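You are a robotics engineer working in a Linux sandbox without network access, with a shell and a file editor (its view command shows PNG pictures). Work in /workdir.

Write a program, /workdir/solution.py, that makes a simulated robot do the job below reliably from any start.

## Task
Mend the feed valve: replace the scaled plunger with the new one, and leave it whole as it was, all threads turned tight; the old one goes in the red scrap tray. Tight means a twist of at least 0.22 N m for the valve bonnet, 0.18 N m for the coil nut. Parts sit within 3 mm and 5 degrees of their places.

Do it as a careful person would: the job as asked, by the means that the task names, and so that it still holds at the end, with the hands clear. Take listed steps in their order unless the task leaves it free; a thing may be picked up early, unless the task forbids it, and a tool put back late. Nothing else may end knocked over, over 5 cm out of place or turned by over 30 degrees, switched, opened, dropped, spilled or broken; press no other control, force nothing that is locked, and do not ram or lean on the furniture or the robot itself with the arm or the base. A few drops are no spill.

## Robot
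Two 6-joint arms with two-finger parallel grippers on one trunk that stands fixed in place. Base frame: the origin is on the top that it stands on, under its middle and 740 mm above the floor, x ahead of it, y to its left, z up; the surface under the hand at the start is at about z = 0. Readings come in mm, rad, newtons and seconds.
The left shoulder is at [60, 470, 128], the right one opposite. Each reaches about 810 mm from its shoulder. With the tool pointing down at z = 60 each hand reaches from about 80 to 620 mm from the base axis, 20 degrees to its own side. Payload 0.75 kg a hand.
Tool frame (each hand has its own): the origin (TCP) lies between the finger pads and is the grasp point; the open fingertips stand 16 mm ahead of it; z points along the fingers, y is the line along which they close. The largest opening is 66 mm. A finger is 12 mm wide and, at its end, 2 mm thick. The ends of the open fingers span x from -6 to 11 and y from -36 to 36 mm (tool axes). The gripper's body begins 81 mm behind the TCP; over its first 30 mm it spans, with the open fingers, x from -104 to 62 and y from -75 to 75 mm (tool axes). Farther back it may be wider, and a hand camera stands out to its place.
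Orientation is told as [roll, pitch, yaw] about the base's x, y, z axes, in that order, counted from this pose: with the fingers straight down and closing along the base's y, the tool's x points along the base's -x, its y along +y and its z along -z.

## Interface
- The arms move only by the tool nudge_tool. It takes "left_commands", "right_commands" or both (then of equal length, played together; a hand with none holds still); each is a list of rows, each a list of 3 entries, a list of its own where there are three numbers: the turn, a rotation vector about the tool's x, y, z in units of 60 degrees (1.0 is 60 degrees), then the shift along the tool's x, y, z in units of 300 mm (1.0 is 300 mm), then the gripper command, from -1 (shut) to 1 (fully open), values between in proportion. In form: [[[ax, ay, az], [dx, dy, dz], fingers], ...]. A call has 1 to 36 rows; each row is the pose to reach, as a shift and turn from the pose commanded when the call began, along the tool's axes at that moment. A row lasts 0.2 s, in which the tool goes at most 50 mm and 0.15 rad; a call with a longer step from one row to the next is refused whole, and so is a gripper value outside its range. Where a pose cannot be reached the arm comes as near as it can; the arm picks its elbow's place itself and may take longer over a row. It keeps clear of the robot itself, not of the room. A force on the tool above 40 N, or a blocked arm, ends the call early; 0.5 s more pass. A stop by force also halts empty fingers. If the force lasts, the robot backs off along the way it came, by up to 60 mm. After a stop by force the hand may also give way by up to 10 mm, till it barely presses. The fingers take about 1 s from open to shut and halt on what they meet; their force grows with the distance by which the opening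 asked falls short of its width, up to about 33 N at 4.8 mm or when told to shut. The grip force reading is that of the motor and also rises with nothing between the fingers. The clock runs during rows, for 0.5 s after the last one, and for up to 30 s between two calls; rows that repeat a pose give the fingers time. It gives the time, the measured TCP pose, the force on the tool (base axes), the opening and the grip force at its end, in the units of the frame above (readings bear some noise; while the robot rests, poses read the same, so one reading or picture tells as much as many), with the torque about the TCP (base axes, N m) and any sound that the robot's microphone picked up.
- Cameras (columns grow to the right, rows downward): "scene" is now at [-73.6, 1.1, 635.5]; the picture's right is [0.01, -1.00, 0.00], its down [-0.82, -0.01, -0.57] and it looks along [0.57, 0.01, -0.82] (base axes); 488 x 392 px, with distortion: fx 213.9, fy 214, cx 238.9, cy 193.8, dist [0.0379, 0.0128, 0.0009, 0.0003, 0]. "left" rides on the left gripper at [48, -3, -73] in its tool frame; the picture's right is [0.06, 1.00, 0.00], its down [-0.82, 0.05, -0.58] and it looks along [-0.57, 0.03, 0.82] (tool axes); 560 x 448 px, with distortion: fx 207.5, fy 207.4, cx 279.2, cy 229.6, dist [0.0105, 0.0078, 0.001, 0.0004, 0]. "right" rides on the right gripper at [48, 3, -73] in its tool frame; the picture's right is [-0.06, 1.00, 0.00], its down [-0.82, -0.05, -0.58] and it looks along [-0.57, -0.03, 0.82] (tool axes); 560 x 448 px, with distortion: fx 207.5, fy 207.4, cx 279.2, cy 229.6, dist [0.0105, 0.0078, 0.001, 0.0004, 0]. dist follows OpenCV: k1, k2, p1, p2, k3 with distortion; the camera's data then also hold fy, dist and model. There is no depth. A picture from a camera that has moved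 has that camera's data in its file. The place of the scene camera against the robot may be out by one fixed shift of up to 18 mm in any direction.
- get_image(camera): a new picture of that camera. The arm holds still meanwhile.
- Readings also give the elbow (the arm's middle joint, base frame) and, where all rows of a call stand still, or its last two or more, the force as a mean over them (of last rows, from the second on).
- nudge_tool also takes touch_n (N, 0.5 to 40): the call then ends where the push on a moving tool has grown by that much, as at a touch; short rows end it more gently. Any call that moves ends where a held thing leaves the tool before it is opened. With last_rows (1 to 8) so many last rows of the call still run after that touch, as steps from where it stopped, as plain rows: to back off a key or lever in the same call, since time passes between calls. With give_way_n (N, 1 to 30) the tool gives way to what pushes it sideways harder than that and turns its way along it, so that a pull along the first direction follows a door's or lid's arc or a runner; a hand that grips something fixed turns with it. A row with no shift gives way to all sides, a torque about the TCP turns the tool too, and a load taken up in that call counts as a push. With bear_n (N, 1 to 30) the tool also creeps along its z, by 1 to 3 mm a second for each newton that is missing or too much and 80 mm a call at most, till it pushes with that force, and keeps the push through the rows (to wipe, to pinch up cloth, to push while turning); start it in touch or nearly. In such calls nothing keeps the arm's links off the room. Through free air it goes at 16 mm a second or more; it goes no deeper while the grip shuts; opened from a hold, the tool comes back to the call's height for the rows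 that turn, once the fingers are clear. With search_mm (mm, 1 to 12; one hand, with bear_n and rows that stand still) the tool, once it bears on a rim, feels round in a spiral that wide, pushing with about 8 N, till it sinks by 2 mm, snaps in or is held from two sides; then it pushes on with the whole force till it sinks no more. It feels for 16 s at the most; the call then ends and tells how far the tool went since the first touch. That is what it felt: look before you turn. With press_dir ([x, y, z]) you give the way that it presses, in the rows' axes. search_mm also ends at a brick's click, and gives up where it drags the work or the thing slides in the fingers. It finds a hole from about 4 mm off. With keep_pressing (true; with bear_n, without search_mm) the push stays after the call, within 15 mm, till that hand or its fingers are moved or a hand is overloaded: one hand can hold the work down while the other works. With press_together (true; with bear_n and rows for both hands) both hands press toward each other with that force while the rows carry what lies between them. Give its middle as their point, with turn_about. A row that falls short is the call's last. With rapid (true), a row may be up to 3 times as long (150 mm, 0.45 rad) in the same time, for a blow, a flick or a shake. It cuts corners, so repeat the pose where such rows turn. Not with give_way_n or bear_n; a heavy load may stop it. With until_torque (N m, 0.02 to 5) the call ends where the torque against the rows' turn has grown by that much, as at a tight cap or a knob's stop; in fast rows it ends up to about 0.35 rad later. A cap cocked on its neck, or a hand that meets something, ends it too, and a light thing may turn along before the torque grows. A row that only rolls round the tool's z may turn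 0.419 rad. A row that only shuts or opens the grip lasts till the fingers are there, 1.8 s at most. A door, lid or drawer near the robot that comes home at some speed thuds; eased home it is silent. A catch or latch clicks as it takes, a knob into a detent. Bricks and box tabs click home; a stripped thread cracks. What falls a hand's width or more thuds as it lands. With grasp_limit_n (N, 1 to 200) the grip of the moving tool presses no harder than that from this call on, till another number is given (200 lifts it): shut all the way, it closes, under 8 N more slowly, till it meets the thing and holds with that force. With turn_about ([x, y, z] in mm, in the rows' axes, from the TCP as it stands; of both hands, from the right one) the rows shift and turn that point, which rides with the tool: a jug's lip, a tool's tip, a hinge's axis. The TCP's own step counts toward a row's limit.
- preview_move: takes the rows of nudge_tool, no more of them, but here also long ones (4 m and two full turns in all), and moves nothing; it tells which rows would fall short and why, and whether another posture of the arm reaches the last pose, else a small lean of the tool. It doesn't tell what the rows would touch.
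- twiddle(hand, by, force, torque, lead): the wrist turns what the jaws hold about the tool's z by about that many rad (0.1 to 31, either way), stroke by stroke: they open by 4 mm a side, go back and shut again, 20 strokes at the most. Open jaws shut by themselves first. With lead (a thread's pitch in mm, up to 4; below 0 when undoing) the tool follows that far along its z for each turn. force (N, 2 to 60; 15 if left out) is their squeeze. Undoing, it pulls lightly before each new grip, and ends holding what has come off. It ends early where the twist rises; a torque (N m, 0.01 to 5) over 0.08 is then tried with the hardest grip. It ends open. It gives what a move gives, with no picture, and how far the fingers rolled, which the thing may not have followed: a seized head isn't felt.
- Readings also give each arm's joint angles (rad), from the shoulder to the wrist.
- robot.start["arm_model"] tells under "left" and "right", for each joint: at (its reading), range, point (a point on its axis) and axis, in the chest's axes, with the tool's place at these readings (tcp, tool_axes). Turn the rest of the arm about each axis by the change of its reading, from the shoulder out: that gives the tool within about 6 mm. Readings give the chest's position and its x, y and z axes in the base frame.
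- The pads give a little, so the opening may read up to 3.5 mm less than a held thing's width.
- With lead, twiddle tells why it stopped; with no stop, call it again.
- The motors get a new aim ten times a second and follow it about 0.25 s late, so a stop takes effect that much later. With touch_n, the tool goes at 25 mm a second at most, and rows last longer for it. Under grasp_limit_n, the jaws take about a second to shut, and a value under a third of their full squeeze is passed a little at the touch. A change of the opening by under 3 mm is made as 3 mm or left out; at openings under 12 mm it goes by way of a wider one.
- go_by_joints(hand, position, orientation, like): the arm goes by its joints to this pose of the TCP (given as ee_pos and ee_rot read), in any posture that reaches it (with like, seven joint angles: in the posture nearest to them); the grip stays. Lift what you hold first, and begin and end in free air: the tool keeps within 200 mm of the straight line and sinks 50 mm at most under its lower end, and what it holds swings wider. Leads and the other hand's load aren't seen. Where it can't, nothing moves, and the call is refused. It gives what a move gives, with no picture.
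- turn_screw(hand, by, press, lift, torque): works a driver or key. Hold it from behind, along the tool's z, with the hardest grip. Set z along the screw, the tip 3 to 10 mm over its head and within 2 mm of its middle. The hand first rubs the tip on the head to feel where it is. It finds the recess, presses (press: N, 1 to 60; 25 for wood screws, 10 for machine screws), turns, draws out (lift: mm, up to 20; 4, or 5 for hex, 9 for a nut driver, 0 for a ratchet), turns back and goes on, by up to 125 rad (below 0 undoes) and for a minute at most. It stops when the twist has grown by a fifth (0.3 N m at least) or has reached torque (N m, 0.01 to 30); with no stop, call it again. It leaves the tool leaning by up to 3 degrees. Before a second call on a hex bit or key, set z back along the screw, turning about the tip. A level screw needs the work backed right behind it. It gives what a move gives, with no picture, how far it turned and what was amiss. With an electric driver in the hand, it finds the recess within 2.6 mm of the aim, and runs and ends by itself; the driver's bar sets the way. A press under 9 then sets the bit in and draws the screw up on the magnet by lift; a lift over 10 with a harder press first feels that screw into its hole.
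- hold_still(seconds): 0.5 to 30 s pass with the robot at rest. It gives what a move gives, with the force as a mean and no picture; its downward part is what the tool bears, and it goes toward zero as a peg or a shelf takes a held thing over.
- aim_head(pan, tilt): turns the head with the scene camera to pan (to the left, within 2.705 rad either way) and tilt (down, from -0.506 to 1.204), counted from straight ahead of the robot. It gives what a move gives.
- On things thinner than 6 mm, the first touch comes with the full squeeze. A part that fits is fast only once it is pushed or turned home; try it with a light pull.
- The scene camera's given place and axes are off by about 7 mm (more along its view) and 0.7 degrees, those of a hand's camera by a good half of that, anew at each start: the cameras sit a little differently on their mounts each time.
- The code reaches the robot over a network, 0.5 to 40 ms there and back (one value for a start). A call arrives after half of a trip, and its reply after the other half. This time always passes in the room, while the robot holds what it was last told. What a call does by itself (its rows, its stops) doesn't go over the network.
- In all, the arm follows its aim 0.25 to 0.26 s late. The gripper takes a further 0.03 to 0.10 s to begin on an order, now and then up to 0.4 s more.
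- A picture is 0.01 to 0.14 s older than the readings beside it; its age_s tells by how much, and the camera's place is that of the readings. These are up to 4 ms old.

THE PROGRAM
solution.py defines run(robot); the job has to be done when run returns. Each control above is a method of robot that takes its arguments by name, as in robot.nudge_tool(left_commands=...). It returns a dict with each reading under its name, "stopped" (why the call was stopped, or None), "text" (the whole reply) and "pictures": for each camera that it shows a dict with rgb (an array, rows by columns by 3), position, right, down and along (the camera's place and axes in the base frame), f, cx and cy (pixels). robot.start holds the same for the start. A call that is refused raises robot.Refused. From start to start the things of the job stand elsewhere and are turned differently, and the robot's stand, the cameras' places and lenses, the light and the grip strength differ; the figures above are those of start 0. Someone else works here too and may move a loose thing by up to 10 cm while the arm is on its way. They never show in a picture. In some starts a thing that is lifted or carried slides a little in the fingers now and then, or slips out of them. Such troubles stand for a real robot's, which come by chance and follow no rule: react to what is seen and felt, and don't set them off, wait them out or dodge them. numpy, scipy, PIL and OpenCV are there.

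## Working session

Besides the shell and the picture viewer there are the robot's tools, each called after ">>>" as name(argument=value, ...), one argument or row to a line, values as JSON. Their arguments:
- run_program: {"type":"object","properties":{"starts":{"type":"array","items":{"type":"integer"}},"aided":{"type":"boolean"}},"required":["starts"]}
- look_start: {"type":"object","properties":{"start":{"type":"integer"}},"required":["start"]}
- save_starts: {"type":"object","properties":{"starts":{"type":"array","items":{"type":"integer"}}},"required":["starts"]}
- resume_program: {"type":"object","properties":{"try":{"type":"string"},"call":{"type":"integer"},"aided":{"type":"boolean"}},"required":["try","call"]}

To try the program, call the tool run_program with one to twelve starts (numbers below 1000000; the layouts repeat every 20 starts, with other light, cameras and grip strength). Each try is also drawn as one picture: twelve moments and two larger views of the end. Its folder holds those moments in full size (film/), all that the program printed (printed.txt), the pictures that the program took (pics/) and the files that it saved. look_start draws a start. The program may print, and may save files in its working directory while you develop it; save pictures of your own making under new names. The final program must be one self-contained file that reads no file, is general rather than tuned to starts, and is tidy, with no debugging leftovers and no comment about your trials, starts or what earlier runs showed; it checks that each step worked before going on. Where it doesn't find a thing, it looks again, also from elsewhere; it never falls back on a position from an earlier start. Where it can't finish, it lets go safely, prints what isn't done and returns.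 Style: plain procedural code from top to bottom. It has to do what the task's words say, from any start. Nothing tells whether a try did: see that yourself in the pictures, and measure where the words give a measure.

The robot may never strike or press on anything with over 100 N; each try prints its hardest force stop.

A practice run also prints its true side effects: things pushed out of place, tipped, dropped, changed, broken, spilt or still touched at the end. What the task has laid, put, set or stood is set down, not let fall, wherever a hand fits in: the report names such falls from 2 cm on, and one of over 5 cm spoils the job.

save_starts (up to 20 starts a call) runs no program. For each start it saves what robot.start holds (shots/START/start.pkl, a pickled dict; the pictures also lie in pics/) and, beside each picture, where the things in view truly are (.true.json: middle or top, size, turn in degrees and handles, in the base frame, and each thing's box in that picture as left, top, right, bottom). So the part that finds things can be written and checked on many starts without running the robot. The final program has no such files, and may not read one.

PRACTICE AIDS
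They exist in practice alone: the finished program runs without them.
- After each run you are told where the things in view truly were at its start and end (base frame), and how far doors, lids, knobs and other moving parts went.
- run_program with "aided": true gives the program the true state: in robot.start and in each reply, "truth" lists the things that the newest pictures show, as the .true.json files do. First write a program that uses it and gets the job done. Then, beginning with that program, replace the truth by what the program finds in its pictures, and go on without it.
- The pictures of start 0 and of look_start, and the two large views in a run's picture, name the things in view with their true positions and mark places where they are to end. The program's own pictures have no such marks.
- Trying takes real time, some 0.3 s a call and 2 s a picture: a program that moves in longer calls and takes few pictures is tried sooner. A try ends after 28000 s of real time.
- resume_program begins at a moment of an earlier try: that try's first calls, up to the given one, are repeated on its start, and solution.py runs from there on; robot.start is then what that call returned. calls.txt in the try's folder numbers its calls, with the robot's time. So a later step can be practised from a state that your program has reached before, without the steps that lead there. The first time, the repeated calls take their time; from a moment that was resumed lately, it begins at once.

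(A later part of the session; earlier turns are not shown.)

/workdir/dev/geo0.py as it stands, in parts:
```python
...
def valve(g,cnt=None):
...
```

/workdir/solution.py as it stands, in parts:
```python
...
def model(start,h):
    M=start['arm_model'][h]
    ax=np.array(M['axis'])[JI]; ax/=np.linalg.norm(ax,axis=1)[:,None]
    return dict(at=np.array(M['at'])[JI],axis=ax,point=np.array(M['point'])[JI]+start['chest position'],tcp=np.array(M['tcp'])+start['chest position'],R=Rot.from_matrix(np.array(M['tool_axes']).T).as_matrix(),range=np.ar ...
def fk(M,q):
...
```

View /tmp/m.png

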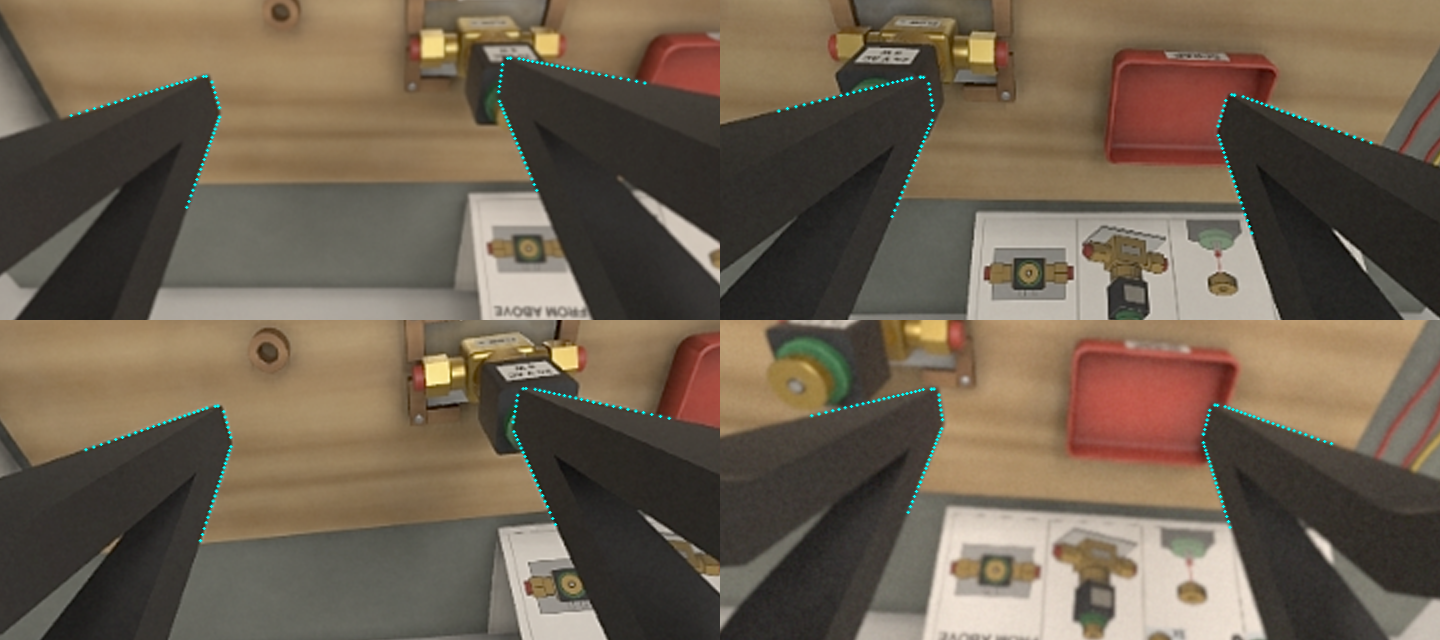

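```bash
mkdir -p /workdir/src; cd /workdir; cat > src/10_math.py <<'EOF'
import math

import cv2
import numpy as np
from scipy.spatial.transform import Rotation

inv = np.linalg.inv
norm = np.linalg.norm


# ---------------------------------------------------------------- frames

def rot(v):
    return cv2.Rodrigues(np.asarray(v, float))[0]


def rotvec(R):
    return Rotation.from_matrix(R[:3, :3]).as_rotvec()


def frame(p=(0, 0, 0), R=np.eye(3)):
    M = np.eye(4)
    M[:3, :3], M[:3, 3] = R, p
    return M


def twist(d):
    return frame(d[:3], rot(d[3:]))


def untwist(M):
    return np.r_[M[:3, 3], rotvec(M)]


def apply(M, P):
    return np.asarray(P, float) @ M[:3, :3].T + M[:3, 3]


def upright(x, y, z, yaw=0.0):
    return frame((x, y, z), rot((0, 0, yaw)))


def raised(M, dz):
    return frame((0, 0, dz)) @ M


def yaw_of(M):
    return math.atan2(-M[0, 1], M[1, 1])


def wrap(a):
    return (a + math.pi) % (2 * math.pi) - math.pi


DOWN = np.diag([-1.0, 1.0, -1.0])


def pointing(yaw=0.0, lean=0.0):
    """Tool axes for fingers that point down, leaning forward by `lean`."""
    return rot((0, 0, yaw)) @ rot((0, -lean, 0)) @ DOWN


EOF
cat > src/20_shapes.py <<'EOF'
# ---------------------------------------------------------------- shapes
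# A shape is a list of convex solids. Each solid keeps its faces (to hide what
# lies behind it) and points along its edges (to be matched with a picture).
# Edge letters: t = top rim, b = bottom rim, v = sides.

def prism(foot, z0, z1, top=None, at=np.eye(4), edges="tbv", creases="", fillet=0.0,
          side_fillet=None, step=2.0, counts=None, name=""):
    n = len(foot)
    lo = np.c_[foot, np.full(n, z0)]
    hi = np.c_[foot if top is None else top, np.full(n, z1)]
    side = np.cross(np.roll(lo, -1, 0) - lo, hi - lo)
    side /= norm(side, axis=1)[:, None]
    normals = np.vstack([side, (0, 0, -1), (0, 0, 1)])
    offsets = np.r_[(side * lo).sum(1), -z0, z1]
    side_fillet = fillet if side_fillet is None else side_fillet
    rows, made = [], []
    for i in range(n):
        j = (i + 1) % n
        for kind, a, b, other, radius in (("t", hi[i], hi[j], normals[-1], fillet),
                                          ("b", lo[i], lo[j], normals[-2], fillet),
                                          ("v", lo[i], hi[i], side[i - 1], side_fillet)):
            if kind not in edges:
                continue
            length = norm(b - a)
            count = counts[len(made)] if counts else max(1, round(length / step))
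            made.append(count)
            span = 1 - min(0.5, 2 * (max(fillet, side_fillet) + 0.8) / length) if n < 9 else 1
            core = (a + b) / 2 - (side[i] + other) / (1 + side[i] @ other) * radius
            for u in ((np.arange(count) + 0.5) / count - 0.5) * span:
                rows.append(np.r_[core + u * (b - a), (b - a) / length, side[i], other,
                                  radius, kind in creases, "tbv".index(kind)])
    E = np.array(rows).reshape(-1, 15)
    E[:, :3] = apply(at, E[:, :3])
    for c in (3, 6, 9):
        E[:, c:c + 3] = E[:, c:c + 3] @ at[:3, :3].T
    normals = normals @ at[:3, :3].T
    return dict(nrm=normals, off=offsets + normals @ at[:3, 3], E=E, cnt=made, name=name)


def oblong(x0, x1, y0, y1):
    (x0, x1), (y0, y1) = sorted((x0, x1)), sorted((y0, y1))
    return np.array([(x0, y0), (x1, y0), (x1, y1), (x0, y1)], float)


def polygon(radius, sides, phase=0.0):
    a = np.arange(sides) * 2 * math.pi / sides + phase
    return np.c_[np.cos(a), np.sin(a)] * radius


def box(x0, x1, y0, y1, z0, z1, **options):
    return prism(oblong(x0, x1, y0, y1), z0, z1, **options)


def rod(radius, z0, z1, sides=32, top_radius=None, phase=0.0, **options):
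    top = None if top_radius is None else polygon(top_radius, sides, phase)
    return prism(polygon(radius, sides, phase), min(z0, z1), max(z0, z1), top=top,
                 side_fillet=0.0, **options)


def board_shape():
    solids = [box(-170, 170, -420, 420, 0, 12, edges="t", step=10, fillet=2.2, name="board")]
    for a in (-1, 1):
        for b in (-1, 1):
            solids += [box(a * 7.7, a * 50, b * 50.5, b * 64.8, 12, 20.5, edges="t", step=4, name="cleat"),
                       box(a * 35.7, a * 50, b * 23, b * 50.5, 12, 20.5, edges="t", step=4, name="cleat2"),
                       rod(3.5, 19.5, 22.5, 12, at=frame((a * 42.8, b * 57.7, 0)), edges="t", creases="t", name="screw")]
    return solids


def body_shape():
    ports = frame((0, 0, 37.4), rot((-math.pi / 2, 0, 0)))
    solids = [box(-34.9, 34.9, -49.8, 49.8, 12, 15.4, edges="t", step=4, name="plate"),
              box(-20, 20, -23.8, 23.8, 15.4, 53.6, step=3, fillet=5.3, name="block"),
              box(-20.1, -19, -15.3, 15.3, 28.7, 42, creases="tbv", step=3, name="flow")]
    for b in (-1, 1):
        solids += [rod(15.7, b * 36.4, b * 53.9, 6, phase=math.pi / 6, at=ports, creases="v", name="hex"),
                   rod(9.1, b * 53.9, b * 61.8, 24, at=ports, name="cap"),
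                   rod(12.2, b * 23.8, b * 36.4, 24, at=ports, edges="v", name="neck")]
    return solids


def finger_shape(opening, whole=False):
    """The two fingertips in the tool frame, or the whole fingers with a margin."""
    z, k, m = (-62, 2.6, 1.2) if whole else (-14, 1.0, 0.0)
    solids = []
    for b in (-1, 1):
        y = opening / 2
        tip = oblong(-1 - m, 8.6 + m, b * (y - m / 2), b * (y + 2.5 + m))
        root = oblong(-1 - 5.1 * k - m, 8.6 + 6.7 * k + m, b * (y - m / 2), b * (y + 2.5 + 10.6 * k + 3 * m))
        solids.append(prism(root, z, 16 + m, top=tip, edges="" if whole else "tv", step=1.5, name="tip"))
    return solids


# Each part's frame is that of the board when the part is in its place.
SHAPES = {
    "board": board_shape(),
    "body": body_shape(),
    "bonnet": [rod(21.5, 57, 76, edges="v", name="ring")],
    "coil": [box(-22.1, 22.1, -21.9, 21.9, 78.6, 121.8, fillet=0.5, side_fillet=4.6, name="coil"),
             box(-22.2, -21, -15.4, 15.4, 88.2, 111.5, creases="tbv", step=3, name="label")],
    "washer": [rod(18.2, 121.8, 129.4, fillet=0.5, name="washer")],
    "nut": [rod(14.2, 133.4, 143.5, fillet=0.5, name="nut")],
}


EOF
cat > src/30_vision.py <<'EOF'
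# ---------------------------------------------------------------- pictures

def prepare(picture):
    """Add brightness and two colour differences, in which edges are sought."""
    cam = dict(picture)
    x = 20 * np.sqrt(cv2.GaussianBlur(cam["rgb"].astype(np.float32), (0, 0), 0.6) + 8)
    cam["tones"] = np.dstack([x.mean(2), 1.6 * (x[..., 0] - x[..., 1]), 1.3 * (x[..., 1] - x[..., 2])])
    cam["size"] = np.array(cam["rgb"].shape[1::-1])
    return cam


def given_pose(cam):
    axes = np.array([cam["right"], cam["down"], cam["along"]]).T
    return frame(cam["position"], Rotation.from_matrix(axes).as_matrix())


def project(cam, P):
    z = np.maximum(P[..., 2], 1.0)
    x, y = P[..., 0] / z, P[..., 1] / z
    r2 = np.minimum(x * x + y * y, 4)
    k1, k2, p1, p2, k3 = cam["dist"]
    g = 1 + r2 * (k1 + r2 * (k2 + r2 * k3))
    return np.stack([(x * g + 2 * p1 * x * y + p2 * (r2 + 2 * x * x)) * cam["f"] + cam["cx"],
                     (y * g + p1 * (r2 + 2 * y * y) + 2 * p2 * x * y) * cam["fy"] + cam["cy"]], -1)


def entry(solid, eye, rays):
    """How far along each ray from the eye it enters the solid (inf: it misses)."""
    slope = rays @ solid["nrm"].T
    slope[np.abs(slope) < 1e-9] = 1e-9
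    t = (solid["off"] - 0.05 - solid["nrm"] @ eye) / slope
    first = np.where(slope < 0, t, -np.inf).max(1)
    last = np.where(slope > 0, t, np.inf).min(1)
    return np.where((first < last) & (last > 0), first, np.inf)


def outline(cam, shape, M, others=()):
    """Edge points of a shape at pose M (camera frame) that nothing hides.

    Columns: point, direction along the edge, outward direction, solid."""
    eye = inv(M)[:3, 3]
    found = []
    for i, solid in enumerate(shape):
        E = solid["E"]
        a = ((eye - E[:, :3]) * E[:, 6:9]).sum(1)
        b = ((eye - E[:, :3]) * E[:, 9:12]).sum(1)
        rim = a * b < 0
        k = np.nonzero(rim | ((a > 0) & (b > 0) & (E[:, 13] > 0)))[0]
        out = E[k, 6:9] * np.where(rim, abs(b), 1)[k, None] + E[k, 9:12] * np.where(rim, abs(a), 1)[k, None]
        out /= norm(out, axis=1)[:, None]
        found.append(np.c_[E[k, :3] + out * E[k, 12:13], E[k, 3:6], out, np.full(len(k), i), k, rim[k], E[k, 14]])
    O = np.vstack(found)
    P = apply(M, O[:, :3])
    uv = project(cam, P)
    inside = (P[:, 2] > 15) & ((uv > 5) & (uv < cam["size"] - 6)).all(1)
    O, P = O[inside], P[inside]
    seen = np.ones(len(O), bool)
    limit = 1 - 0.4 / norm(P, axis=1)
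    for solids, pose in [(shape, M), *others]:
        back = inv(pose)
        rays = P @ back[:3, :3].T
        for i, solid in enumerate(solids):
            hidden = entry(solid, back[:3, 3], rays) < limit
            seen &= ~(hidden & (O[:, 9] != i)) if pose is M else ~hidden
    return O[seen]


def across(cam, M, O):
    """Pixels of edge points, and unit vectors across their edges (outward)."""
    P = apply(M, O[:, :3])
    uv = project(cam, P)
    t = project(cam, P + 0.3 * O[:, 3:6] @ M[:3, :3].T) - uv
    n = t[:, ::-1] * (-1, 1) / (norm(t, axis=1)[:, None] + 1e-9)
    out = project(cam, P + 0.3 * O[:, 6:9] @ M[:3, :3].T) - uv
    return uv, n * np.where((out * n).sum(1) < 0, -1, 1)[:, None]


def match_edges(cam, M, O, reach):
    """For each edge point the picture's edge within about `reach` pixels, and its weight."""
    uv, n = across(cam, M, O)
    half = math.ceil(2.5 * reach) + 1.5
    s = np.arange(-half, half + 0.1, 0.5)
    profile = 0
    for k in (-1, 0, 1):
        g = (uv[:, None] + s[None, :, None] * n[:, None] + k * (n[:, ::-1] * (1, -1))[:, None]).astype(np.float32)
        profile += cv2.remap(cam["tones"], g[..., 0], g[..., 1], cv2.INTER_CUBIC,
                             borderMode=cv2.BORDER_REPLICATE) / 3
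    m, s = norm(profile[:, 2:] - profile[:, :-2], axis=2), s[1:-1]
    peak = (m[:, 1:-1] >= m[:, :-2]) & (m[:, 1:-1] > m[:, 2:])
    merit = np.sqrt(m[:, 1:-1]) * peak * np.exp(-0.5 * (s[1:-1] / (1.3 * reach)) ** 2)
    i, k = np.arange(len(O)), merit.argmax(1) + 1
    a, b, c = m[i, k - 1], m[i, k], m[i, k + 1]
    weight = np.clip((b - 3) / 9, 0, 1) * peak.any(1)
    shift = np.where(weight > 0, s[k] + 0.25 * (a - c) / np.minimum(a - 2 * b + c, -1e-6), 0)
    return uv + shift[:, None] * n, n, weight


def edge_maps(cam):
    """Edge strength of the picture for eight directions."""
    if "maps" not in cam:
        tones = cv2.GaussianBlur(cam["tones"], (0, 0), 0.8)
        gx, gy = cv2.Sobel(tones, -1, 1, 0) / 8, cv2.Sobel(tones, -1, 0, 1) / 8
        total = np.sqrt((gx * gx + gy * gy).sum(2)) + 1e-3
        maps = []
        for a in np.arange(8) * math.pi / 8:
            m = np.minimum(total / 10, 1) * (norm(gx * math.cos(a) + gy * math.sin(a), axis=2) / total) ** 6
            m = cv2.GaussianBlur(cv2.dilate(m, np.ones((3, 3))), (0, 0), 1.2)
            maps.append(m - 0.7 * cv2.blur(m, (21, 21)))
        cam["maps"] = np.array(maps)
    return cam["maps"]


def likeliest(cam, M, O, poses, count, apart=4.0):
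    """Of many poses near M, the few distinct ones whose edges best lie on the picture's."""
    O = O[::max(1, len(O) // 160)]
    maps = edge_maps(cam)
    n = across(cam, M, O)[1]
    way = np.round(np.arctan2(n[:, 1], n[:, 0]) / (math.pi / 8)).astype(int) % 8
    scores, marks = [], []
    for k in range(0, len(poses), 400):
        some = poses[k:k + 400]
        uv = project(cam, O[:, :3] @ some[:, :3, :3].transpose(0, 2, 1) + some[:, None, :3, 3])
        u = np.clip(np.round(uv).astype(int), 0, cam["size"] - 1)
        scores.append((maps[way, u[..., 1], u[..., 0]] * (abs(u - uv) < 1).all(2)).mean(1))
        marks.append(uv[:, ::max(1, len(O) // 8)])
    scores, marks = np.concatenate(scores), np.concatenate(marks)
    best = []
    for _ in range(count):
        i = scores.argmax()
        best.append(poses[i])
        scores[norm(marks - marks[i], axis=2).mean(1) < apart] = -9
    return best


def grid(x=(0,), y=(0,), z=(0,), rx=(0,), ry=(0,), rz=(0,)):
    """All small moves with these shifts (mm) and turns (degrees)."""
    g = np.array(np.meshgrid(x, y, z, rx, ry, rz), float).reshape(6, -1).T
    moves = np.tile(np.eye(4), (len(g), 1, 1))
    moves[:, :3, 3] = g[:, :3]
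    moves[:, :3, :3] = Rotation.from_rotvec(np.radians(g[:, 3:])).as_matrix()
    return moves


def spread(half, step):
    return np.arange(-round(half / step), round(half / step) + 1) * step


EOF
cat > src/40_arm.py <<'EOF'
# ---------------------------------------------------------------- arm model
# The joint readings are off by some degrees, so each arm carries a vector of
# errors that every picture of its camera refines.

JOINTS = [0, 1, 3, 4, 5, 6]
BASE, OFFSET, SAG, PLAY, MOUNT = slice(0, 6), slice(6, 12), slice(12, 18), slice(18, 24), slice(24, 30)
DEGREE = math.pi / 180
PLAY_SIGMA = np.array([0.1, 0.1, 0.15, 0.2, 0.2, 0.3]) * DEGREE
ERROR_SIGMA = np.r_[15, 15, 1, 0.002, 0.002, 0.02,
                    np.array([2, 1, 1.5, 3.5, 2, 3.5]) * DEGREE,
                    np.array([0.01, 0.7, 1.5, 1.5, 1.5, 0.01]) * DEGREE,
                    PLAY_SIGMA, 3, 3, 3, np.full(3, 0.3 * DEGREE)]
# How far a joint's command runs ahead of it (rad), moving down and up in angle.
LEAD = np.array([[-0.006, -0.029, -0.023, -0.006, -0.003, -0.009],
                 [0.006, -0.006, -0.001, 0.005, 0.006, 0.009]])

ARMS = {}
THINGS = {}
NOW = {}


def read_pose(reply, hand):
    R = Rotation.from_euler("xyz", reply[hand + "_ee_rot"]).as_matrix()
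    return frame(reply[hand + "_ee_pos"], R @ DOWN)


def note(reply):
    NOW["reply"] = reply
    for hand, arm in ARMS.items():
        arm["q"] = np.array(reply[hand + "_joint angles"])[JOINTS]
        arm["width"] = reply[hand + "_grip_width"]
    return reply


def set_up_arm(start, hand):
    model, chest = start["arm_model"][hand], np.array(start["chest position"])
    axes = np.array(model["axis"])[JOINTS]
    ARMS[hand] = dict(
        hand=hand, zero=np.array(model["at"])[JOINTS], axes=axes / norm(axes, axis=1)[:, None],
        points=np.array(model["point"])[JOINTS] + chest, limits=np.array(model["range"])[JOINTS],
        tool=frame(model["tcp"] + chest, Rotation.from_matrix(np.array(model["tool_axes"]).T).as_matrix()),
        mount=inv(read_pose(start, hand)) @ given_pose(start["pictures"][hand]),
        errors=np.zeros(30), cover=np.diag(ERROR_SIGMA ** 2), lead=LEAD.copy(), grip=1.0, holds=None,
        looked_from=np.zeros(6))


def forward(arm, q):
    """Tool pose and Jacobian of the ideal arm in the base frame."""
    M, axes, points = np.eye(4), [], []
    for axis, point, angle in zip(arm["axes"], arm["points"], q - arm["zero"]):
        axes.append(M[:3, :3] @ axis)
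        points.append(apply(M, point))
        R = rot(axis * angle)
        M = M @ frame(point - R @ point, R)
    M = M @ arm["tool"]
    return M, np.vstack([np.cross(axes, M[:3, 3] - np.array(points)).T, np.array(axes).T])


def gravity_load(arm, q):
    M, J = forward(arm, q)
    return (J[3:].T @ np.cross(M[:3, 2], (0, 0, 100)) - J[2]) / 500


def tool_pose(arm, q=None, errors=None):
    """Where the tool truly is, in the board's frame, at these joint readings."""
    q = arm["q"] if q is None else q
    e = arm["errors"] if errors is None else errors
    true_q = q + e[OFFSET] + e[PLAY] + e[SAG] * gravity_load(arm, q)
    return twist(e[BASE]) @ NOW["base"] @ forward(arm, true_q)[0]


def mount_pose(arm, errors=None):
    return arm["mount"] @ twist((arm["errors"] if errors is None else errors)[MOUNT])


def camera_pose(arm, errors=None):
    return tool_pose(arm, None, errors) @ mount_pose(arm, errors)


def joints_for(arm, goal, q):
    """Joint readings at which the tool is truly at the goal, or None."""
    low, high = arm["limits"].T + np.outer((1, -1), (0.03, 0.03, 0.12, 0.03, 0.03, 0.03))
    for _ in range(40):
        M = tool_pose(arm, q)
        miss = np.r_[goal[:3, 3] - M[:3, 3], 200 * rotvec(goal[:3, :3] @ M[:3, :3].T)]
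        if abs(miss).max() < 0.02:
            return q
        J = forward(arm, q + arm["errors"][OFFSET])[1]
        J = np.vstack([NOW["base"][:3, :3] @ J[:3], 200 * NOW["base"][:3, :3] @ J[3:]])
        step = np.linalg.solve(J.T @ J + 4 * np.eye(6), J.T @ miss)
        q = np.clip(q + step * min(1, 0.4 / abs(step).max()), low, high)
    return None


EOF
cat > src/50_look.py <<'EOF'
# ---------------------------------------------------------------- looking
# THINGS holds each thing's pose: in the board's frame or, while a hand holds
# it, in that hand's tool frame. One fit moves the arm's errors and the things'
# poses together until the shapes' edges lie on the picture's.

FIXED = (1e-3,) * 3 + (1e-5,) * 3
IN_NEST = (0.25, 0.25, 1e-3, 1e-5, 1e-5, 0.004)
ON_VALVE = (0.3, 0.3, 0.3, 0.002, 0.002, 0.02)
STANDING = (3, 3, 0.05, 1e-4, 1e-4, 0.1)
IN_HAND = (2, 2, 2, 0.04, 0.04, 0.05)


def add_thing(name, pose, freedom, shape=None):
    THINGS[name] = dict(shape=SHAPES[shape or name], pose=pose, freedom=freedom, hand=None)


def place_of(name):
    thing = THINGS[name]
    return tool_pose(ARMS[thing["hand"]]) @ thing["pose"] if thing["hand"] else thing["pose"]


def view_of(arm, errors, poses):
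    """Shapes and their poses in the arm's camera."""
    to_camera, from_tool = inv(camera_pose(arm, errors)), inv(mount_pose(arm, errors))
    view = {name: (THINGS[name]["shape"], (from_tool if THINGS[name]["hand"] else to_camera) @ pose)
            for name, pose in poses.items()}
    view["fingers"] = (NOW["fingers"], from_tool)
    view["tips"] = (NOW["tips"], from_tool)
    return view


def poses_for(arm):
    return {name: thing["pose"] for name, thing in THINGS.items() if thing["hand"] in (None, arm["hand"])}


def outline_in(cam, view, name):
    others = [view[other] for other in view if other not in (name, "tips")] if name != "tips" else []
    return outline(cam, *view[name], others)


def fit(arm, cam, names, reaches, errors=None, poses=None):
    """Fit the named things and the arm's errors to one picture, from an optional first guess."""
    errors = arm["errors"] if errors is None else errors
    poses = {**poses_for(arm), **(poses or {})}
    anchors = dict(poses)
    loose = [name for name in names if name in THINGS]
    prior = np.zeros((30 + 6 * len(loose),) * 2)
    prior[:30, :30] = inv(arm["cover"])
    prior[30:, 30:] = np.diag(np.array([THINGS[name]["freedom"] for name in loose], float).ravel() ** -2)
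    steps = np.diag(ERROR_SIGMA / 100)
    here, mounted = inv(camera_pose(arm, errors)), inv(mount_pose(arm, errors))
    by_arm = np.array([untwist(here @ camera_pose(arm, errors + s)) / s.sum() for s in steps]).T
    by_mount = np.array([untwist(mounted @ mount_pose(arm, errors + s)) / s.sum() for s in steps]).T
    for turn, reach in enumerate(reaches):
        view = view_of(arm, errors, poses)
        if turn % 2 == 0:
            outlines = {name: outline_in(cam, view, name) for name in names}
            outlines = {name: O for name, O in outlines.items() if len(O) > 5}
        matches = {name: match_edges(cam, view[name][1], O, reach) for name, O in outlines.items()}
        for _ in range(3):
            view = view_of(arm, errors, poses)
            moved = np.concatenate([errors - arm["errors"]] + [untwist(inv(anchors[n]) @ poses[n]) for n in loose])
            H, slope, quality, misses = prior.copy(), prior @ moved, dict.fromkeys(names, 0.0), {}
            for name, (target, n, weight) in matches.items():
                X, M = outlines[name][:, :3], view[name][1]
                P = apply(M, X)
                miss = ((project(cam, P) - target) * n).sum(1)
                g = np.c_[n, -(n * P[:, :2]).sum(1) / P[:, 2]] * cam["f"] / P[:, 2:]
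                J = np.zeros((len(X), len(H)))
                rides = name == "tips" or THINGS[name]["hand"]
                J[:, :30] = -np.c_[g, np.cross(P, g)] @ (by_mount if rides else by_arm)
                if name in loose:
                    k = 30 + 6 * loose.index(name)
                    J[:, k:k + 6] = np.c_[g @ M[:3, :3], np.cross(X, g @ M[:3, :3])]
                w = weight / (1 + (miss / (0.45 * reach)) ** 2) ** 2
                H += (J.T * w) @ J
                slope += (J.T * w) @ miss
                quality[name] = float((weight * (abs(miss) < 0.8)).mean())
                misses[name] = miss
            step = -np.linalg.solve(H, slope)
            errors = errors + step[:30]
            for k, name in enumerate(loose):
                poses[name] = poses[name] @ twist(step[30 + 6 * k:36 + 6 * k])
    return dict(errors=errors, poses=poses, cover=inv(H)[:30, :30], quality=quality,
                count={name: len(outlines.get(name, ())) for name in names},
                outlines=outlines, matches=matches, misses=misses)


def accept(arm, result, names=None):
    arm["errors"], arm["cover"] = result["errors"], result["cover"]
    for name in result["quality"] if names is None else names:
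        if name in THINGS:
            THINGS[name]["pose"] = result["poses"][name]


def snap(robot, arm):
    """Take a picture. The joints' play is no longer known where they have moved."""
    cam = prepare(robot.get_image(camera=arm["hand"])["pictures"][arm["hand"]])
    keep = np.ones(30)
    keep[PLAY] = 0.9 * np.exp(-abs(arm["q"] - arm["looked_from"]) / 0.15)
    arm["errors"] = arm["errors"] * keep
    arm["cover"] = arm["cover"] * np.outer(keep, keep) + np.diag((1 - keep ** 2) * ERROR_SIGMA ** 2)
    arm["looked_from"] = arm["q"]
    NOW["fingers"], NOW["tips"] = finger_shape(arm["width"], whole=True), finger_shape(arm["width"])
    return cam


def errors_for(arm, camera):
    """The likeliest errors of the arm that put its camera at this pose."""
    errors = arm["errors"]
    for _ in range(3):
        here = inv(camera_pose(arm, errors))
        J = np.array([untwist(here @ camera_pose(arm, errors + s)) / s.sum() for s in np.diag(ERROR_SIGMA / 100)]).T
        gain = arm["cover"] @ J.T @ inv(J @ arm["cover"] @ J.T + np.diag([25] * 3 + [1e-7] * 3))
        errors = errors + gain @ untwist(here @ camera)
    return errors


def landmarks():
    return [name for name, thing in THINGS.items() if thing["freedom"] in (FIXED, IN_NEST, ON_VALVE)]


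def overall(result):
    counts = result["count"]
    return sum(result["quality"][n] * counts[n] for n in counts) / max(30, sum(counts.values()))


def take_bearings(arm, cam, wide=False):
    """Find the camera's true pose from the board and the valve. Tells whether that worked."""
    names = landmarks()
    result = fit(arm, cam, names, (3, 2, 1.5, 1))
    if wide or overall(result) < 0.6:
        view = view_of(arm, arm["errors"], poses_for(arm))
        M, edges = view["board"][1], []
        for name in names:
            O, P = outline_in(cam, view, name), THINGS[name]["pose"]
            edges.append(np.c_[apply(P, O[:, :3]), O[:, 3:6] @ P[:3, :3].T, O[:, 6:9] @ P[:3, :3].T])
        if len(np.vstack(edges)) < 20:
            return False
        half = 13 if wide else 4
        turns = grid(rx=spread(half, 0.8), ry=spread(half, 0.8), rz=spread(0.7 * half, 2))
        for guess in likeliest(cam, M, np.vstack(edges), turns @ M, 5 if wide else 2):
            other = fit(arm, cam, names, (5, 4, 3, 2, 1.5, 1), errors_for(arm, inv(guess)))
            result = max(result, other, key=overall)
    report(arm, cam, result)
    if overall(result) < 0.5:
        return False
    accept(arm, result)
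    return True


def find_fingertips(arm, cam):
    """Find how the camera sits on the hand."""
    shape, M = view_of(arm, arm["errors"], {})["tips"]
    results = []
    for guess in likeliest(cam, M, outline(cam, shape, M), M @ grid(*[spread(9, 1)] * 3), 3):
        errors = arm["errors"].copy()
        errors[MOUNT] = untwist(inv(arm["mount"]) @ inv(guess))
        results.append(fit(arm, cam, ["tips"], (3, 2, 1.5, 1), errors))
    result = max(results, key=overall)
    report(arm, cam, result)
    if overall(result) < 0.75:
        return False
    accept(arm, result)
    return True


def find_board(picture):
    """The board's pose in the base frame from a picture of the scene camera, and how well it fits."""
    cam = prepare(picture)
    to_camera = inv(given_pose(cam))
    shape = [solid for name in ("board", "body", "coil", "washer", "nut") for solid in SHAPES[name]]
    best = None
    M = to_camera @ frame((350, 0, 0))
    O = outline(cam, shape, M)
    rim = O[:, 9] == 0
    O = np.vstack([O[rim][::2], O[~rim][::max(1, (~rim).sum() // 60)]])
    guesses = M @ grid(spread(120, 6), spread(240, 6), rz=spread(12, 3))
    return inv(to_camera) @ likeliest(cam, M, O, guesses, 1)[0]


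def report(arm, cam, result):
    pass


EOF
cat > src/60_move.py <<'EOF'
# ---------------------------------------------------------------- moving
# The joints are soft and stick, so each is commanded ahead of its goal, by a
# lead that depends on its direction and is measured anew as the arm moves.

class Failed(Exception):
    pass


def command(robot, arm, targets, **options):
    """Send the arm through these commanded joint angles, one per row."""
    for k in range(0, len(targets), 36):
        here = inv(arm["sent"])
        rows = []
        for q in targets[k:k + 36]:
            arm["sent"], arm["aim"] = forward(arm, q)[0], q
            step = untwist(here @ arm["sent"])
            rows.append([(step[3:] / (math.pi / 3)).tolist(), (step[:3] / 300).tolist(), arm["grip"]])
        reply = note(robot.nudge_tool(**{arm["hand"] + "_commands": rows}, **options))
        if reply["stopped"]:
            return False
    return True


def take_command(robot, arm, pose=None):
    """Give the arm an absolute command (in free air), so that its aim is known."""
    q = arm["q"] + arm["lead"].mean(0) if pose is None else joints_for(arm, pose, arm["q"])
    M = forward(arm, q)[0]
    angles = Rotation.from_matrix(M[:3, :3] @ DOWN).as_euler("xyz")
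    note(robot.go_by_joints(hand=arm["hand"], position=M[:3, 3].tolist(), orientation=angles.tolist(),
                            like=np.insert(q, 2, 0.0).tolist()))
    arm["sent"], arm["aim"] = M, q


def follow(robot, arm, path, free=True, **options):
    """Lead the joints along a path of readings. In free air the leads are measured afterwards."""
    before, aim, targets = arm["q"], arm["aim"], []
    turned_at, way = before.copy(), np.zeros(6, int)
    far = before.copy()
    for q in path:
        rising = np.where(abs(q - far) > 0.0008, np.sign(q - far), 0).astype(int)
        turned_at = np.where((rising != 0) & (rising != way), far, turned_at)
        way = np.where(rising != 0, rising, way)
        far = np.where((q - far) * way > 0, q, far)
        aim = np.where(way == 0, aim, far + arm["lead"][(way + 1) // 2, np.arange(6)])
        targets.append(aim)
    if not command(robot, arm, targets, **options):
        return False
    if free:
        for j in np.nonzero(way)[0]:
            change = aim[j] - arm["q"][j] - arm["lead"][(way[j] + 1) // 2, j]
            if abs(far[j] - turned_at[j]) > 0.05:
                arm["lead"][:, j] += change
            elif abs(far[j] - turned_at[j]) > 0.0008:
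                arm["lead"][(way[j] + 1) // 2, j] += change
    return True


def straight_path(arm, goal, pace):
    """Joint readings along a straight line to the goal, easing in and out."""
    start = tool_pose(arm)
    shift, turn = goal[:3, 3] - start[:3, 3], rotvec(goal[:3, :3] @ start[:3, :3].T)
    span = max(norm(shift) / pace, norm(turn) / 0.11)
    sizes = np.array([0.4] + [1.0] * math.ceil(span - 1.2) + [0.5, 0.2, 0.1]) if span > 0.15 else np.array([0.8, 0.2])
    path, q = [], arm["q"]
    for u in np.cumsum(sizes) / sizes.sum():
        q = joints_for(arm, frame(start[:3, 3] + u * shift, rot(u * turn) @ start[:3, :3]), q)
        if q is None:
            raise Failed("a pose is out of reach")
        path.append(q)
    return path


def glide(robot, arm, goal, pace=34.0, free=True, **options):
    return follow(robot, arm, straight_path(arm, goal, pace), free, **options)


def settle(robot, arm, goal, within=0.7, tries=5):
    """Glide to the goal and correct until the readings put the tool there."""
    for _ in range(tries):
        miss = untwist(inv(tool_pose(arm)) @ goal)
        if norm(miss[:3]) < within and norm(miss[3:]) < 0.012:
            break
        glide(robot, arm, goal)


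def set_grip(robot, arm, opening, **options):
    arm["grip"] = float(np.clip(opening / 33 - 1, -1, 1))
    command(robot, arm, [arm["aim"]] * 2, **options)


EOF
cat > dev/hook.py <<'EOF'


# ================= dev hook
import pickle as _pk, copy as _cp, traceback as _tb, time as _tm
np.set_printoptions(linewidth=200, suppress=True, precision=2)
_LOG = []; _N = [0]; _FITS = []; _IM = [0]
class _Rec:
    def __init__(s, r): s.r = r; s.start = r.start; s.Refused = r.Refused
    def __getattr__(s, n):
        def f(**k):
            r = getattr(s.r, n)(**k); _N[0] += 1
            if n == 'get_image': _IM[0] = _N[0]
            _LOG.append((n, k, {a: b for a, b in r.items() if a != 'pictures'}, {h: (a.get('aim'), a['lead'].copy()) for h, a in ARMS.items()}))
            if r.get('stopped'): print('  [%d] STOPPED %s' % (_N[0], r['stopped']))
            for l in r['text'].split('\n'):
                if 'sound' in l or 'heard' in l or 'microph' in l: print('  [%d] %s' % (_N[0], l))
            return r
        return f
def say(*a): print('[%d]' % _N[0], *a)
def report(arm, cam, result):
    view = view_of(arm, result['errors'], result['poses'])
    _FITS.append(dict(n=_IM[0], hand=arm['hand'], cam={k: v for k, v in cam.items() if k not in ('tones', 'maps')},
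        view={k: v[1] for k, v in view.items()}, width=arm['width'], quality=result['quality'], count=result['count'], q=arm['q'].copy(),
        arm={k: _cp.deepcopy(v) for k, v in arm.items()}, base=NOW['base'], things={k: {a: b for a, b in v.items() if a != 'shape'} for k, v in THINGS.items()},
        errors=result['errors'], poses=result['poses'],
        dots={k: np.c_[project(cam, apply(view[k][1], O[:, :3])), result['misses'][k], result['matches'][k][2]].astype(np.float32) for k, O in result['outlines'].items()}))
def truth(name):
    r = [l[2] for l in _LOG if 'truth' in l[2]]
    for x in r[::-1]:
        for t in x['truth']:
            if t['name'] == name and 'centre' in t: return t['centre'], t.get('yaw'), t.get('tilt')
def dev(main):
    def run(robot):
        try: main(_Rec(robot))
        except Exception: print(_tb.format_exc()[-900:])
        _pk.dump(dict(log=_LOG, fits=_FITS, start=robot.start), open('log.pkl', 'wb'))
    return run
EOF
cat > dev/exp1.py <<'EOF'
def begin(robot):
    for h in ('left','right'): set_up_arm(robot.start,h)
    note(robot.start)
    B=find_board(robot.start['pictures']['scene']); NOW['base']=inv(B); say('board',B[:3,3],yaw_of(B))
    add_thing('board',np.eye(4),FIXED); add_thing('body',np.eye(4),IN_NEST)
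    for n in ('bonnet','coil','washer','nut'): add_thing(n,np.eye(4),ON_VALVE)
    for h,s in (('left',1),('right',-1)):
        take_command(robot,ARMS[h],NOW['base']@frame((250,300*s,250),pointing()))
def calib(robot,arm):
    s=1 if arm['hand']=='left' else -1
    for k,(p,yaw,lean) in enumerate([((-40,s*130,200),0,-.15),((-60,s*20,200),0,0.1),((-40,s*90,180),-s*1.0,.3),((-10,0,185),0,0)]):
        glide(robot,arm,frame(p,pointing(yaw,lean))); cam=snap(robot,arm)
        if k==0: say('tips',find_fingertips(arm,cam))
        c0=camera_pose(arm); ok=take_bearings(arm,cam,wide=k==0); e=arm['errors']
        say(ok,{n:round(v,2) for n,v in _FITS[-1]['quality'].items()},'surprise',untwist(inv(c0)@camera_pose(arm))*[1,1,1,57,57,57],'base',e[:2],'off',e[OFFSET]*57.3,'mount',e[MOUNT][:3])
def main(robot):
    begin(robot); arm=ARMS['right']; calib(robot,arm)
    rng=np.random.default_rng(0)
    for k in range(10):
        goal=frame(np.array([-15,-15,175])+rng.uniform(-1,1,3)*(15 if k%2 else 2),pointing()) if k%2 or k==0 else frame(goal[:3,3]+rng.uniform(-2,2,3),pointing())
        t=[]
        for i in range(5):
            glide(robot,arm,goal); t.append((tool_pose(arm)[:3,3]-goal[:3,3]).round(1).tolist())
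        take_bearings(arm,snap(robot,arm))
        say(t,'seen',tool_pose(arm)[:3,3]-goal[:3,3],(arm['lead']*1000).round().astype(int).tolist())
run=dev(main)
EOF
cat > mk.sh <<'EOF'
#!/bin/bash
cd /workdir; if [ -n "$1" ]; then cat src/*.py dev/hook.py "$@" > solution.py; else cat src/*.py > solution.py; fi; python3 -m py_compile solution.py; cat src/*.py > dev/sol.py
EOF
chmod +x mk.sh; ./mk.sh dev/exp1.py; cat > /tmp/t.py <<'EOF'
import sys,pickle,time; sys.path.insert(0,'dev')
from sol import *
for s in range(20):
    st=pickle.load(open(f'shots/{s}/start.pkl','rb')); t=time.time(); B=find_board(st['pictures']['scene']); print(s,B[:2,3].round(),round(yaw_of(B),2),end='; ')
print(time.time()-t)
EOF
python3 /tmp/t.py
```

```text
0 [350.  -6.] 0.0; 1 [368. -36.] 0.0; 2 [380. -42.] 0.0; 3 [362. -12.] 0.0; 4 [374.  24.] -0.0; 5 [350. -18.] -0.0; 6 [368. -30.] -0.0; 7 [380. -12.] -0.0; 8 [356. -72.] 0.0; 9 [350. -18.] -0.0; 10 [380. -12.] -0.0; 11 [356.   6.] 0.0; 12 [356. -24.] 0.0; 13 [332. -24.] -0.0; 14 [368. -12.] -0.0; 15 [380.   6.] -0.0; 16 [338. -18.] -0.0; 17 [386. -18.] 0.0; 18 [380.  96.] -0.0; 19 [338. -24.] -0.0; 0.34897875785827637
```

>>> run_program(
  starts=[0],
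  aided=true,
)

```text
start 0: the program ran to its end; ended at 68 s after 70 calls; force stops 0; side effects: none; picture: runs/006_start0/film.png
truly, at the start (base frame, mm): new plunger middle [271.0, -237.0, 38.0], turned 171.0 degrees; valve coil middle [360.0, -20.0, 101.0], turned -90.0 degrees; coil washer middle [355.0, -20.0, 126.0], turned -90.0 degrees; valve bonnet middle [355.0, -20.0, 102.0], turned -90.0 degrees; coil nut middle [355.0, -20.0, 137.0], turned -90.0 degrees; red scrap tray top [405.0, 190.0, 16.0], turned -180.0 degrees; feed valve body middle [355.0, -20.0, 43.0], turned -90.0 degrees; valve kit board middle [355.0, -20.0, 14.0], turned -90.0 degrees; red scrap tray middle [405.0, 190.0, 26.0], turned -90.0 degrees; valve leaflet middle [643.0, 209.0, 133.0], turned -89.0 degrees; red plug middle [224.0, 438.0, 7.0], turned -90.0 degrees
truly, at the end (base frame, mm): new plunger middle [271.0, -237.0, 38.0], turned 171.0 degrees; valve coil middle [360.0, -20.0, 101.0], turned -90.0 degrees; coil washer middle [355.0, -20.0, 126.0], turned -90.0 degrees; valve bonnet middle [355.0, -20.0, 102.0], turned -90.0 degrees; coil nut middle [355.0, -20.0, 137.0], turned -90.0 degrees; red scrap tray top [405.0, 190.0, 16.0], turned -180.0 degrees; feed valve body middle [355.0, -20.0, 43.0], turned -90.0 degrees; valve kit board middle [355.0, -20.0, 14.0], turned -90.0 degrees; red plug middle [224.0, 438.0, 7.0], turned -90.0 degrees; red scrap tray middle [405.0, 190.0, 26.0], turned -90.0 degrees; red plug middle [224.0, 462.0, 7.0], turned -90.0 degrees; yellow plug middle [224.0, 485.0, 7.0], turned -90.0 degrees; red lead middle [381.0, 451.0, 3.0]; yellow plug middle [224.0, 509.0, 7.0], turned -90.0 degrees; green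 plug middle [224.0, 532.0, 7.0], turned -90.0 degrees; yellow lead middle [381.0, 498.0, 3.0]
-4.84 12.18] off [ 1.72  0.23 -0.08 -3.04 -1.22 -0.72] mount [0.48 2.05 2.43]
[6] True {'board': 0.72, 'body': 0.9, 'bonnet': 0.0, 'coil': 0.98, 'washer': 0.88, 'nut': 0.98} surprise [ 0.94  0.21  0.92 -0.06 -0.28 -0.13] base [-7.54 14.51] off [ 1.24  0.27 -0.18 -3.16 -1.07 -1.52] mount [0.49 2.02 2.43]
[8] True {'board': 0.84, 'body': 0.79, 'bonnet': 0.83, 'coil': 0.97, 'washer': 1.0, 'nut': 0.91} surprise [ 1.05  0.3   0.26 -0.05 -0.29  0.17] base [-8.99 14.74] off [ 1.09  0.46 -0.33 -3.19 -1.03 -1.69] mount [0.57 2.08 2.46]
[10] True {'board': 0.8, 'body': 0.82, 'bonnet': 0.0, 'coil': 1.0, 'washer': 1.0, 'nut': 0.88} surprise [ 0.42  0.35  0.02 -0.15  0.04 -0.04] base [-8.05 15.18] off [ 1.17  0.31 -0.15 -3.23 -1.09 -1.6 ] mount [0.52 2.03 2.46]
[16] [[2.7, -1.3, -4.3], [0.9, -1.4, 2.5], [0.5, -0.2, -0.5], [-0.1, 0.7, 0.4], [0.8, -1.0, -0.0]] seen [ 0.04 -0.11 -0.22] [[-3, -36, -11, 0, 1, -3], [5, -15, -4, 0, -4, 7]]
[22] [[-0.4, -1.0, 1.0], [0.4, 0.3, 0.6], [-1.0, -0.5, 3.2], [0.0, 1.1, 3.2], [-1.3, -1.5, -2.9]] seen [-0.89 -2.24 -2.85] [[-3, -34, -24, 2, 0, -6], [5, -6, -11, 5, 2, 7]]
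[28] [[0.1, 1.7, 0.5], [0.3, 1.7, 1.6], [-0.6, 0.3, 0.4], [-0.1, -0.5, -0.5], [-0.5, -0.3, 0.9]] seen [-0.53 -0.35  0.84] [[-3, -35, -1, 0, -6, -1], [5, -17, -2, 2, -11, 7]]
[34] [[-0.8, 1.0, 1.6], [-0.6, 1.3, 1.6], [1.3, -0.4, 0.6], [-0.2, -2.5, -3.9], [-1.0, 1.0, -2.1]] seen [-1.07  1.15 -2.61] [[-4, -37, -12, 0, -5, -7], [4, -11, -2, 2, -4, 4]]
[40] [[-0.3, 1.4, -1.9], [-0.1, -0.0, 1.7], [0.4, -0.3, -0.3], [1.1, 0.0, -0.3], [-0.6, -1.0, -0.3]] seen [ 0.06 -1.54  0.26] [[-7, -38, -17, 0, 2, -4], [4, -9, -2, 1, -3, 2]]
[46] [[0.5, -0.3, 0.8], [-1.7, -2.9, 1.0], [0.1, 0.1, 1.3], [0.8, 1.2, -0.7], [-0.1, 1.3, 0.5]] seen [-0.37  1.43  0.97] [[-7, -33, -18, 0, -1, -9], [6, -9, -9, 1, 0, 2]]
[52] [[1.6, 1.0, 0.3], [-0.4, -1.1, 0.1], [0.1, -0.4, 0.1], [-0.1, 1.3, 0.6], [0.5, -0.8, 0.1]] seen [-0.26 -0.29 -0.42] [[-3, -34, -15, -4, 0, -9], [6, -10, -4, 1, -2, 3]]
[58] [[0.1, 0.7, -0.7], [0.0, 0.2, -0.3], [1.1, 0.4, 2.8], [0.9, -0.7, 0.9], [-0.8, 0.1, -0.6]] seen [-0.26 -0.25 -0.56] [[-4, -36, -15, 0, 1, -1], [6, -9, -6, -2, 3, 6]]
[64] [[-0.6, -0.7, -0.2], [-0.1, 0.1, 0.5], [-0.1, 0.1, -0.5], [-0.3, -0.9, -0.5], [0.2, -0.2, 0.5]] seen [-0.11 -0.36 -0.23] [[-4, -38, -16, -1, -9, -4], [6, -8, -2, -1, 0, 6]]
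[70] [[-0.2, 0.7, -0.6], [0.8, 1.0, 2.0], [-0.8, -0.2, -1.5], [-1.4, -0.4, -1.7], [-0.4, 0.4, -0.1]] seen [0.39 0.6  0.32] [[-6, -42, -8, 0, -9, -4], [5, -15, 1, -1, -8, 1]]
```

```bash
cd /workdir; cat > /tmp/t.py <<'EOF'
import sys,pickle,time; sys.path.insert(0,'dev')
from sol import *
np.set_printoptions(linewidth=200,suppress=True,precision=1)
D=pickle.load(open('runs/006_start0/log.pkl','rb')); pq=pa=None
for i,(n,k,r,c) in enumerate(D['log'][:36]):
    if n=='nudge_tool' and i>9:
        q=np.array(r['right_joint angles'])[JOINTS]; a=c['right'][0]
        if pq is not None: print(i+1,len(k['right_commands']),' | '.join('%5.1f %4.0f %5.1f'%(1000*(a-pa)[j],1000*(q-pq)[j],1000*(a-q)[j]) for j in range(6)))
        pq,pa=q,a
EOF
python3 /tmp/t.py
```

```text
12 4  12.0    4   5.3 |  -3.5   -5 -35.3 | -30.4  -14 -16.8 |  -8.8   -3  -6.4 |  15.5   16  -1.2 |  18.0   12   3.0
13 2   2.1    2   5.4 |  23.0    0 -12.3 |  22.0   10  -4.8 |   9.0    0   2.6 |  -7.0  -12   3.8 |  -9.3    0  -6.3
14 2   0.0    0   5.4 |   1.5    4 -14.8 | -16.3  -10 -11.2 |   2.2    5  -0.2 |  -0.5    7  -3.8 |  -3.3   -7  -2.6
15 2   0.0    0   5.4 | -23.0   -2 -35.8 |  12.0    5  -4.2 |  -9.0   -9  -0.2 |   5.0    0   1.2 |   9.3    0   6.7
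17 4  34.2   35   4.7 |  33.4    0  -2.4 | -77.2  -52 -29.4 |   3.1    0   2.9 |  51.3   44   8.5 |  38.2   37   7.9
18 2   0.0    0   4.7 |  12.3   14  -4.1 | -18.1  -23 -24.4 |   3.1    0   6.0 |  12.2   14   6.7 |   1.2    2   7.1
19 2   0.0    0   4.7 | -33.4    0 -37.5 |   7.0   -9  -8.5 |   3.1    4   5.0 |   5.0   14  -2.3 |   0.0    3   4.1
20 2   0.0    0   4.7 |  -1.7   -5 -34.1 |  13.9    9  -3.6 |  -6.2    0  -1.1 | -15.8  -18  -0.0 | -10.5   -2  -4.4
21 2   0.0    1   3.7 |  33.4    5  -5.8 |   4.9   12 -10.7 |  -0.9   -4   1.9 |   9.0    7   2.0 |  -1.8    0  -6.2
23 2   0.0    0   3.7 |   4.4   12 -13.3 | -31.8  -33  -9.5 |   7.2    7   2.1 |  -3.9    4  -6.0 |  -2.2   -8  -0.3
24 2   0.0    0   3.7 | -28.4   -5 -36.7 |  13.7    5  -0.7 |  -3.0   -1   0.1 |  -5.9   -6  -5.9 |  13.3    7   6.0
25 2   0.0    0   3.7 |  -2.6   -4 -35.3 |   9.9   11  -1.8 |  -1.8    0  -1.7 |   0.0   -1  -4.9 |  -7.5    0  -1.5
26 2   0.0    0   3.7 |  23.4    0 -11.9 |  -8.7    3 -13.6 |  -1.8   -4   0.4 |   7.9    0   3.0 |  -1.2   -2  -0.6
27 2   0.0    0   3.7 |   1.4    7 -17.5 |  -4.1  -17  -0.6 |   3.9    2   2.3 |   1.1   15 -10.9 |   7.5    0   6.8
29 4 -51.2  -43  -4.5 |  54.0   49 -12.5 |  -0.6    3  -4.2 |   0.0    2   0.3 | -55.4  -66  -0.3 | -49.9  -37  -6.1
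30 2  -1.8    0  -6.3 |   5.0    0  -7.4 |  -3.6    0  -7.8 |  -1.2    0  -0.9 |   0.6   -2   2.2 |  -5.5   -1 -10.6
31 2  -1.8   -4  -4.2 |   5.0    2  -4.4 |  -3.6    0 -11.4 |  -1.3   -2  -0.2 |   7.6    2   7.8 |  -4.5  -11  -4.1
32 2  11.0    0   6.8 |   3.1   10 -11.4 |  -3.6   -3 -12.0 |   0.0    0  -0.2 |   5.6   17  -3.6 |  17.4    9   4.3
33 4   2.2    5   4.0 | -25.8    0 -37.2 |   0.0   -6  -6.0 |   0.0    0  -0.2 |  -8.1   -7  -4.7 | -10.9    0  -6.5
35 4 -15.5   -5  -6.5 | -11.5   -3 -45.7 |  13.0    0   7.0 |   0.0    0  -0.2 |  -3.6    0  -8.3 |  -7.0   -7  -6.5
36 2  -2.3   -2  -6.8 |  -8.5  -18 -36.2 |   8.8   20  -4.2 |   0.0    0  -0.2 |  -3.6  -14   2.1 |   0.0   -4  -2.5
```

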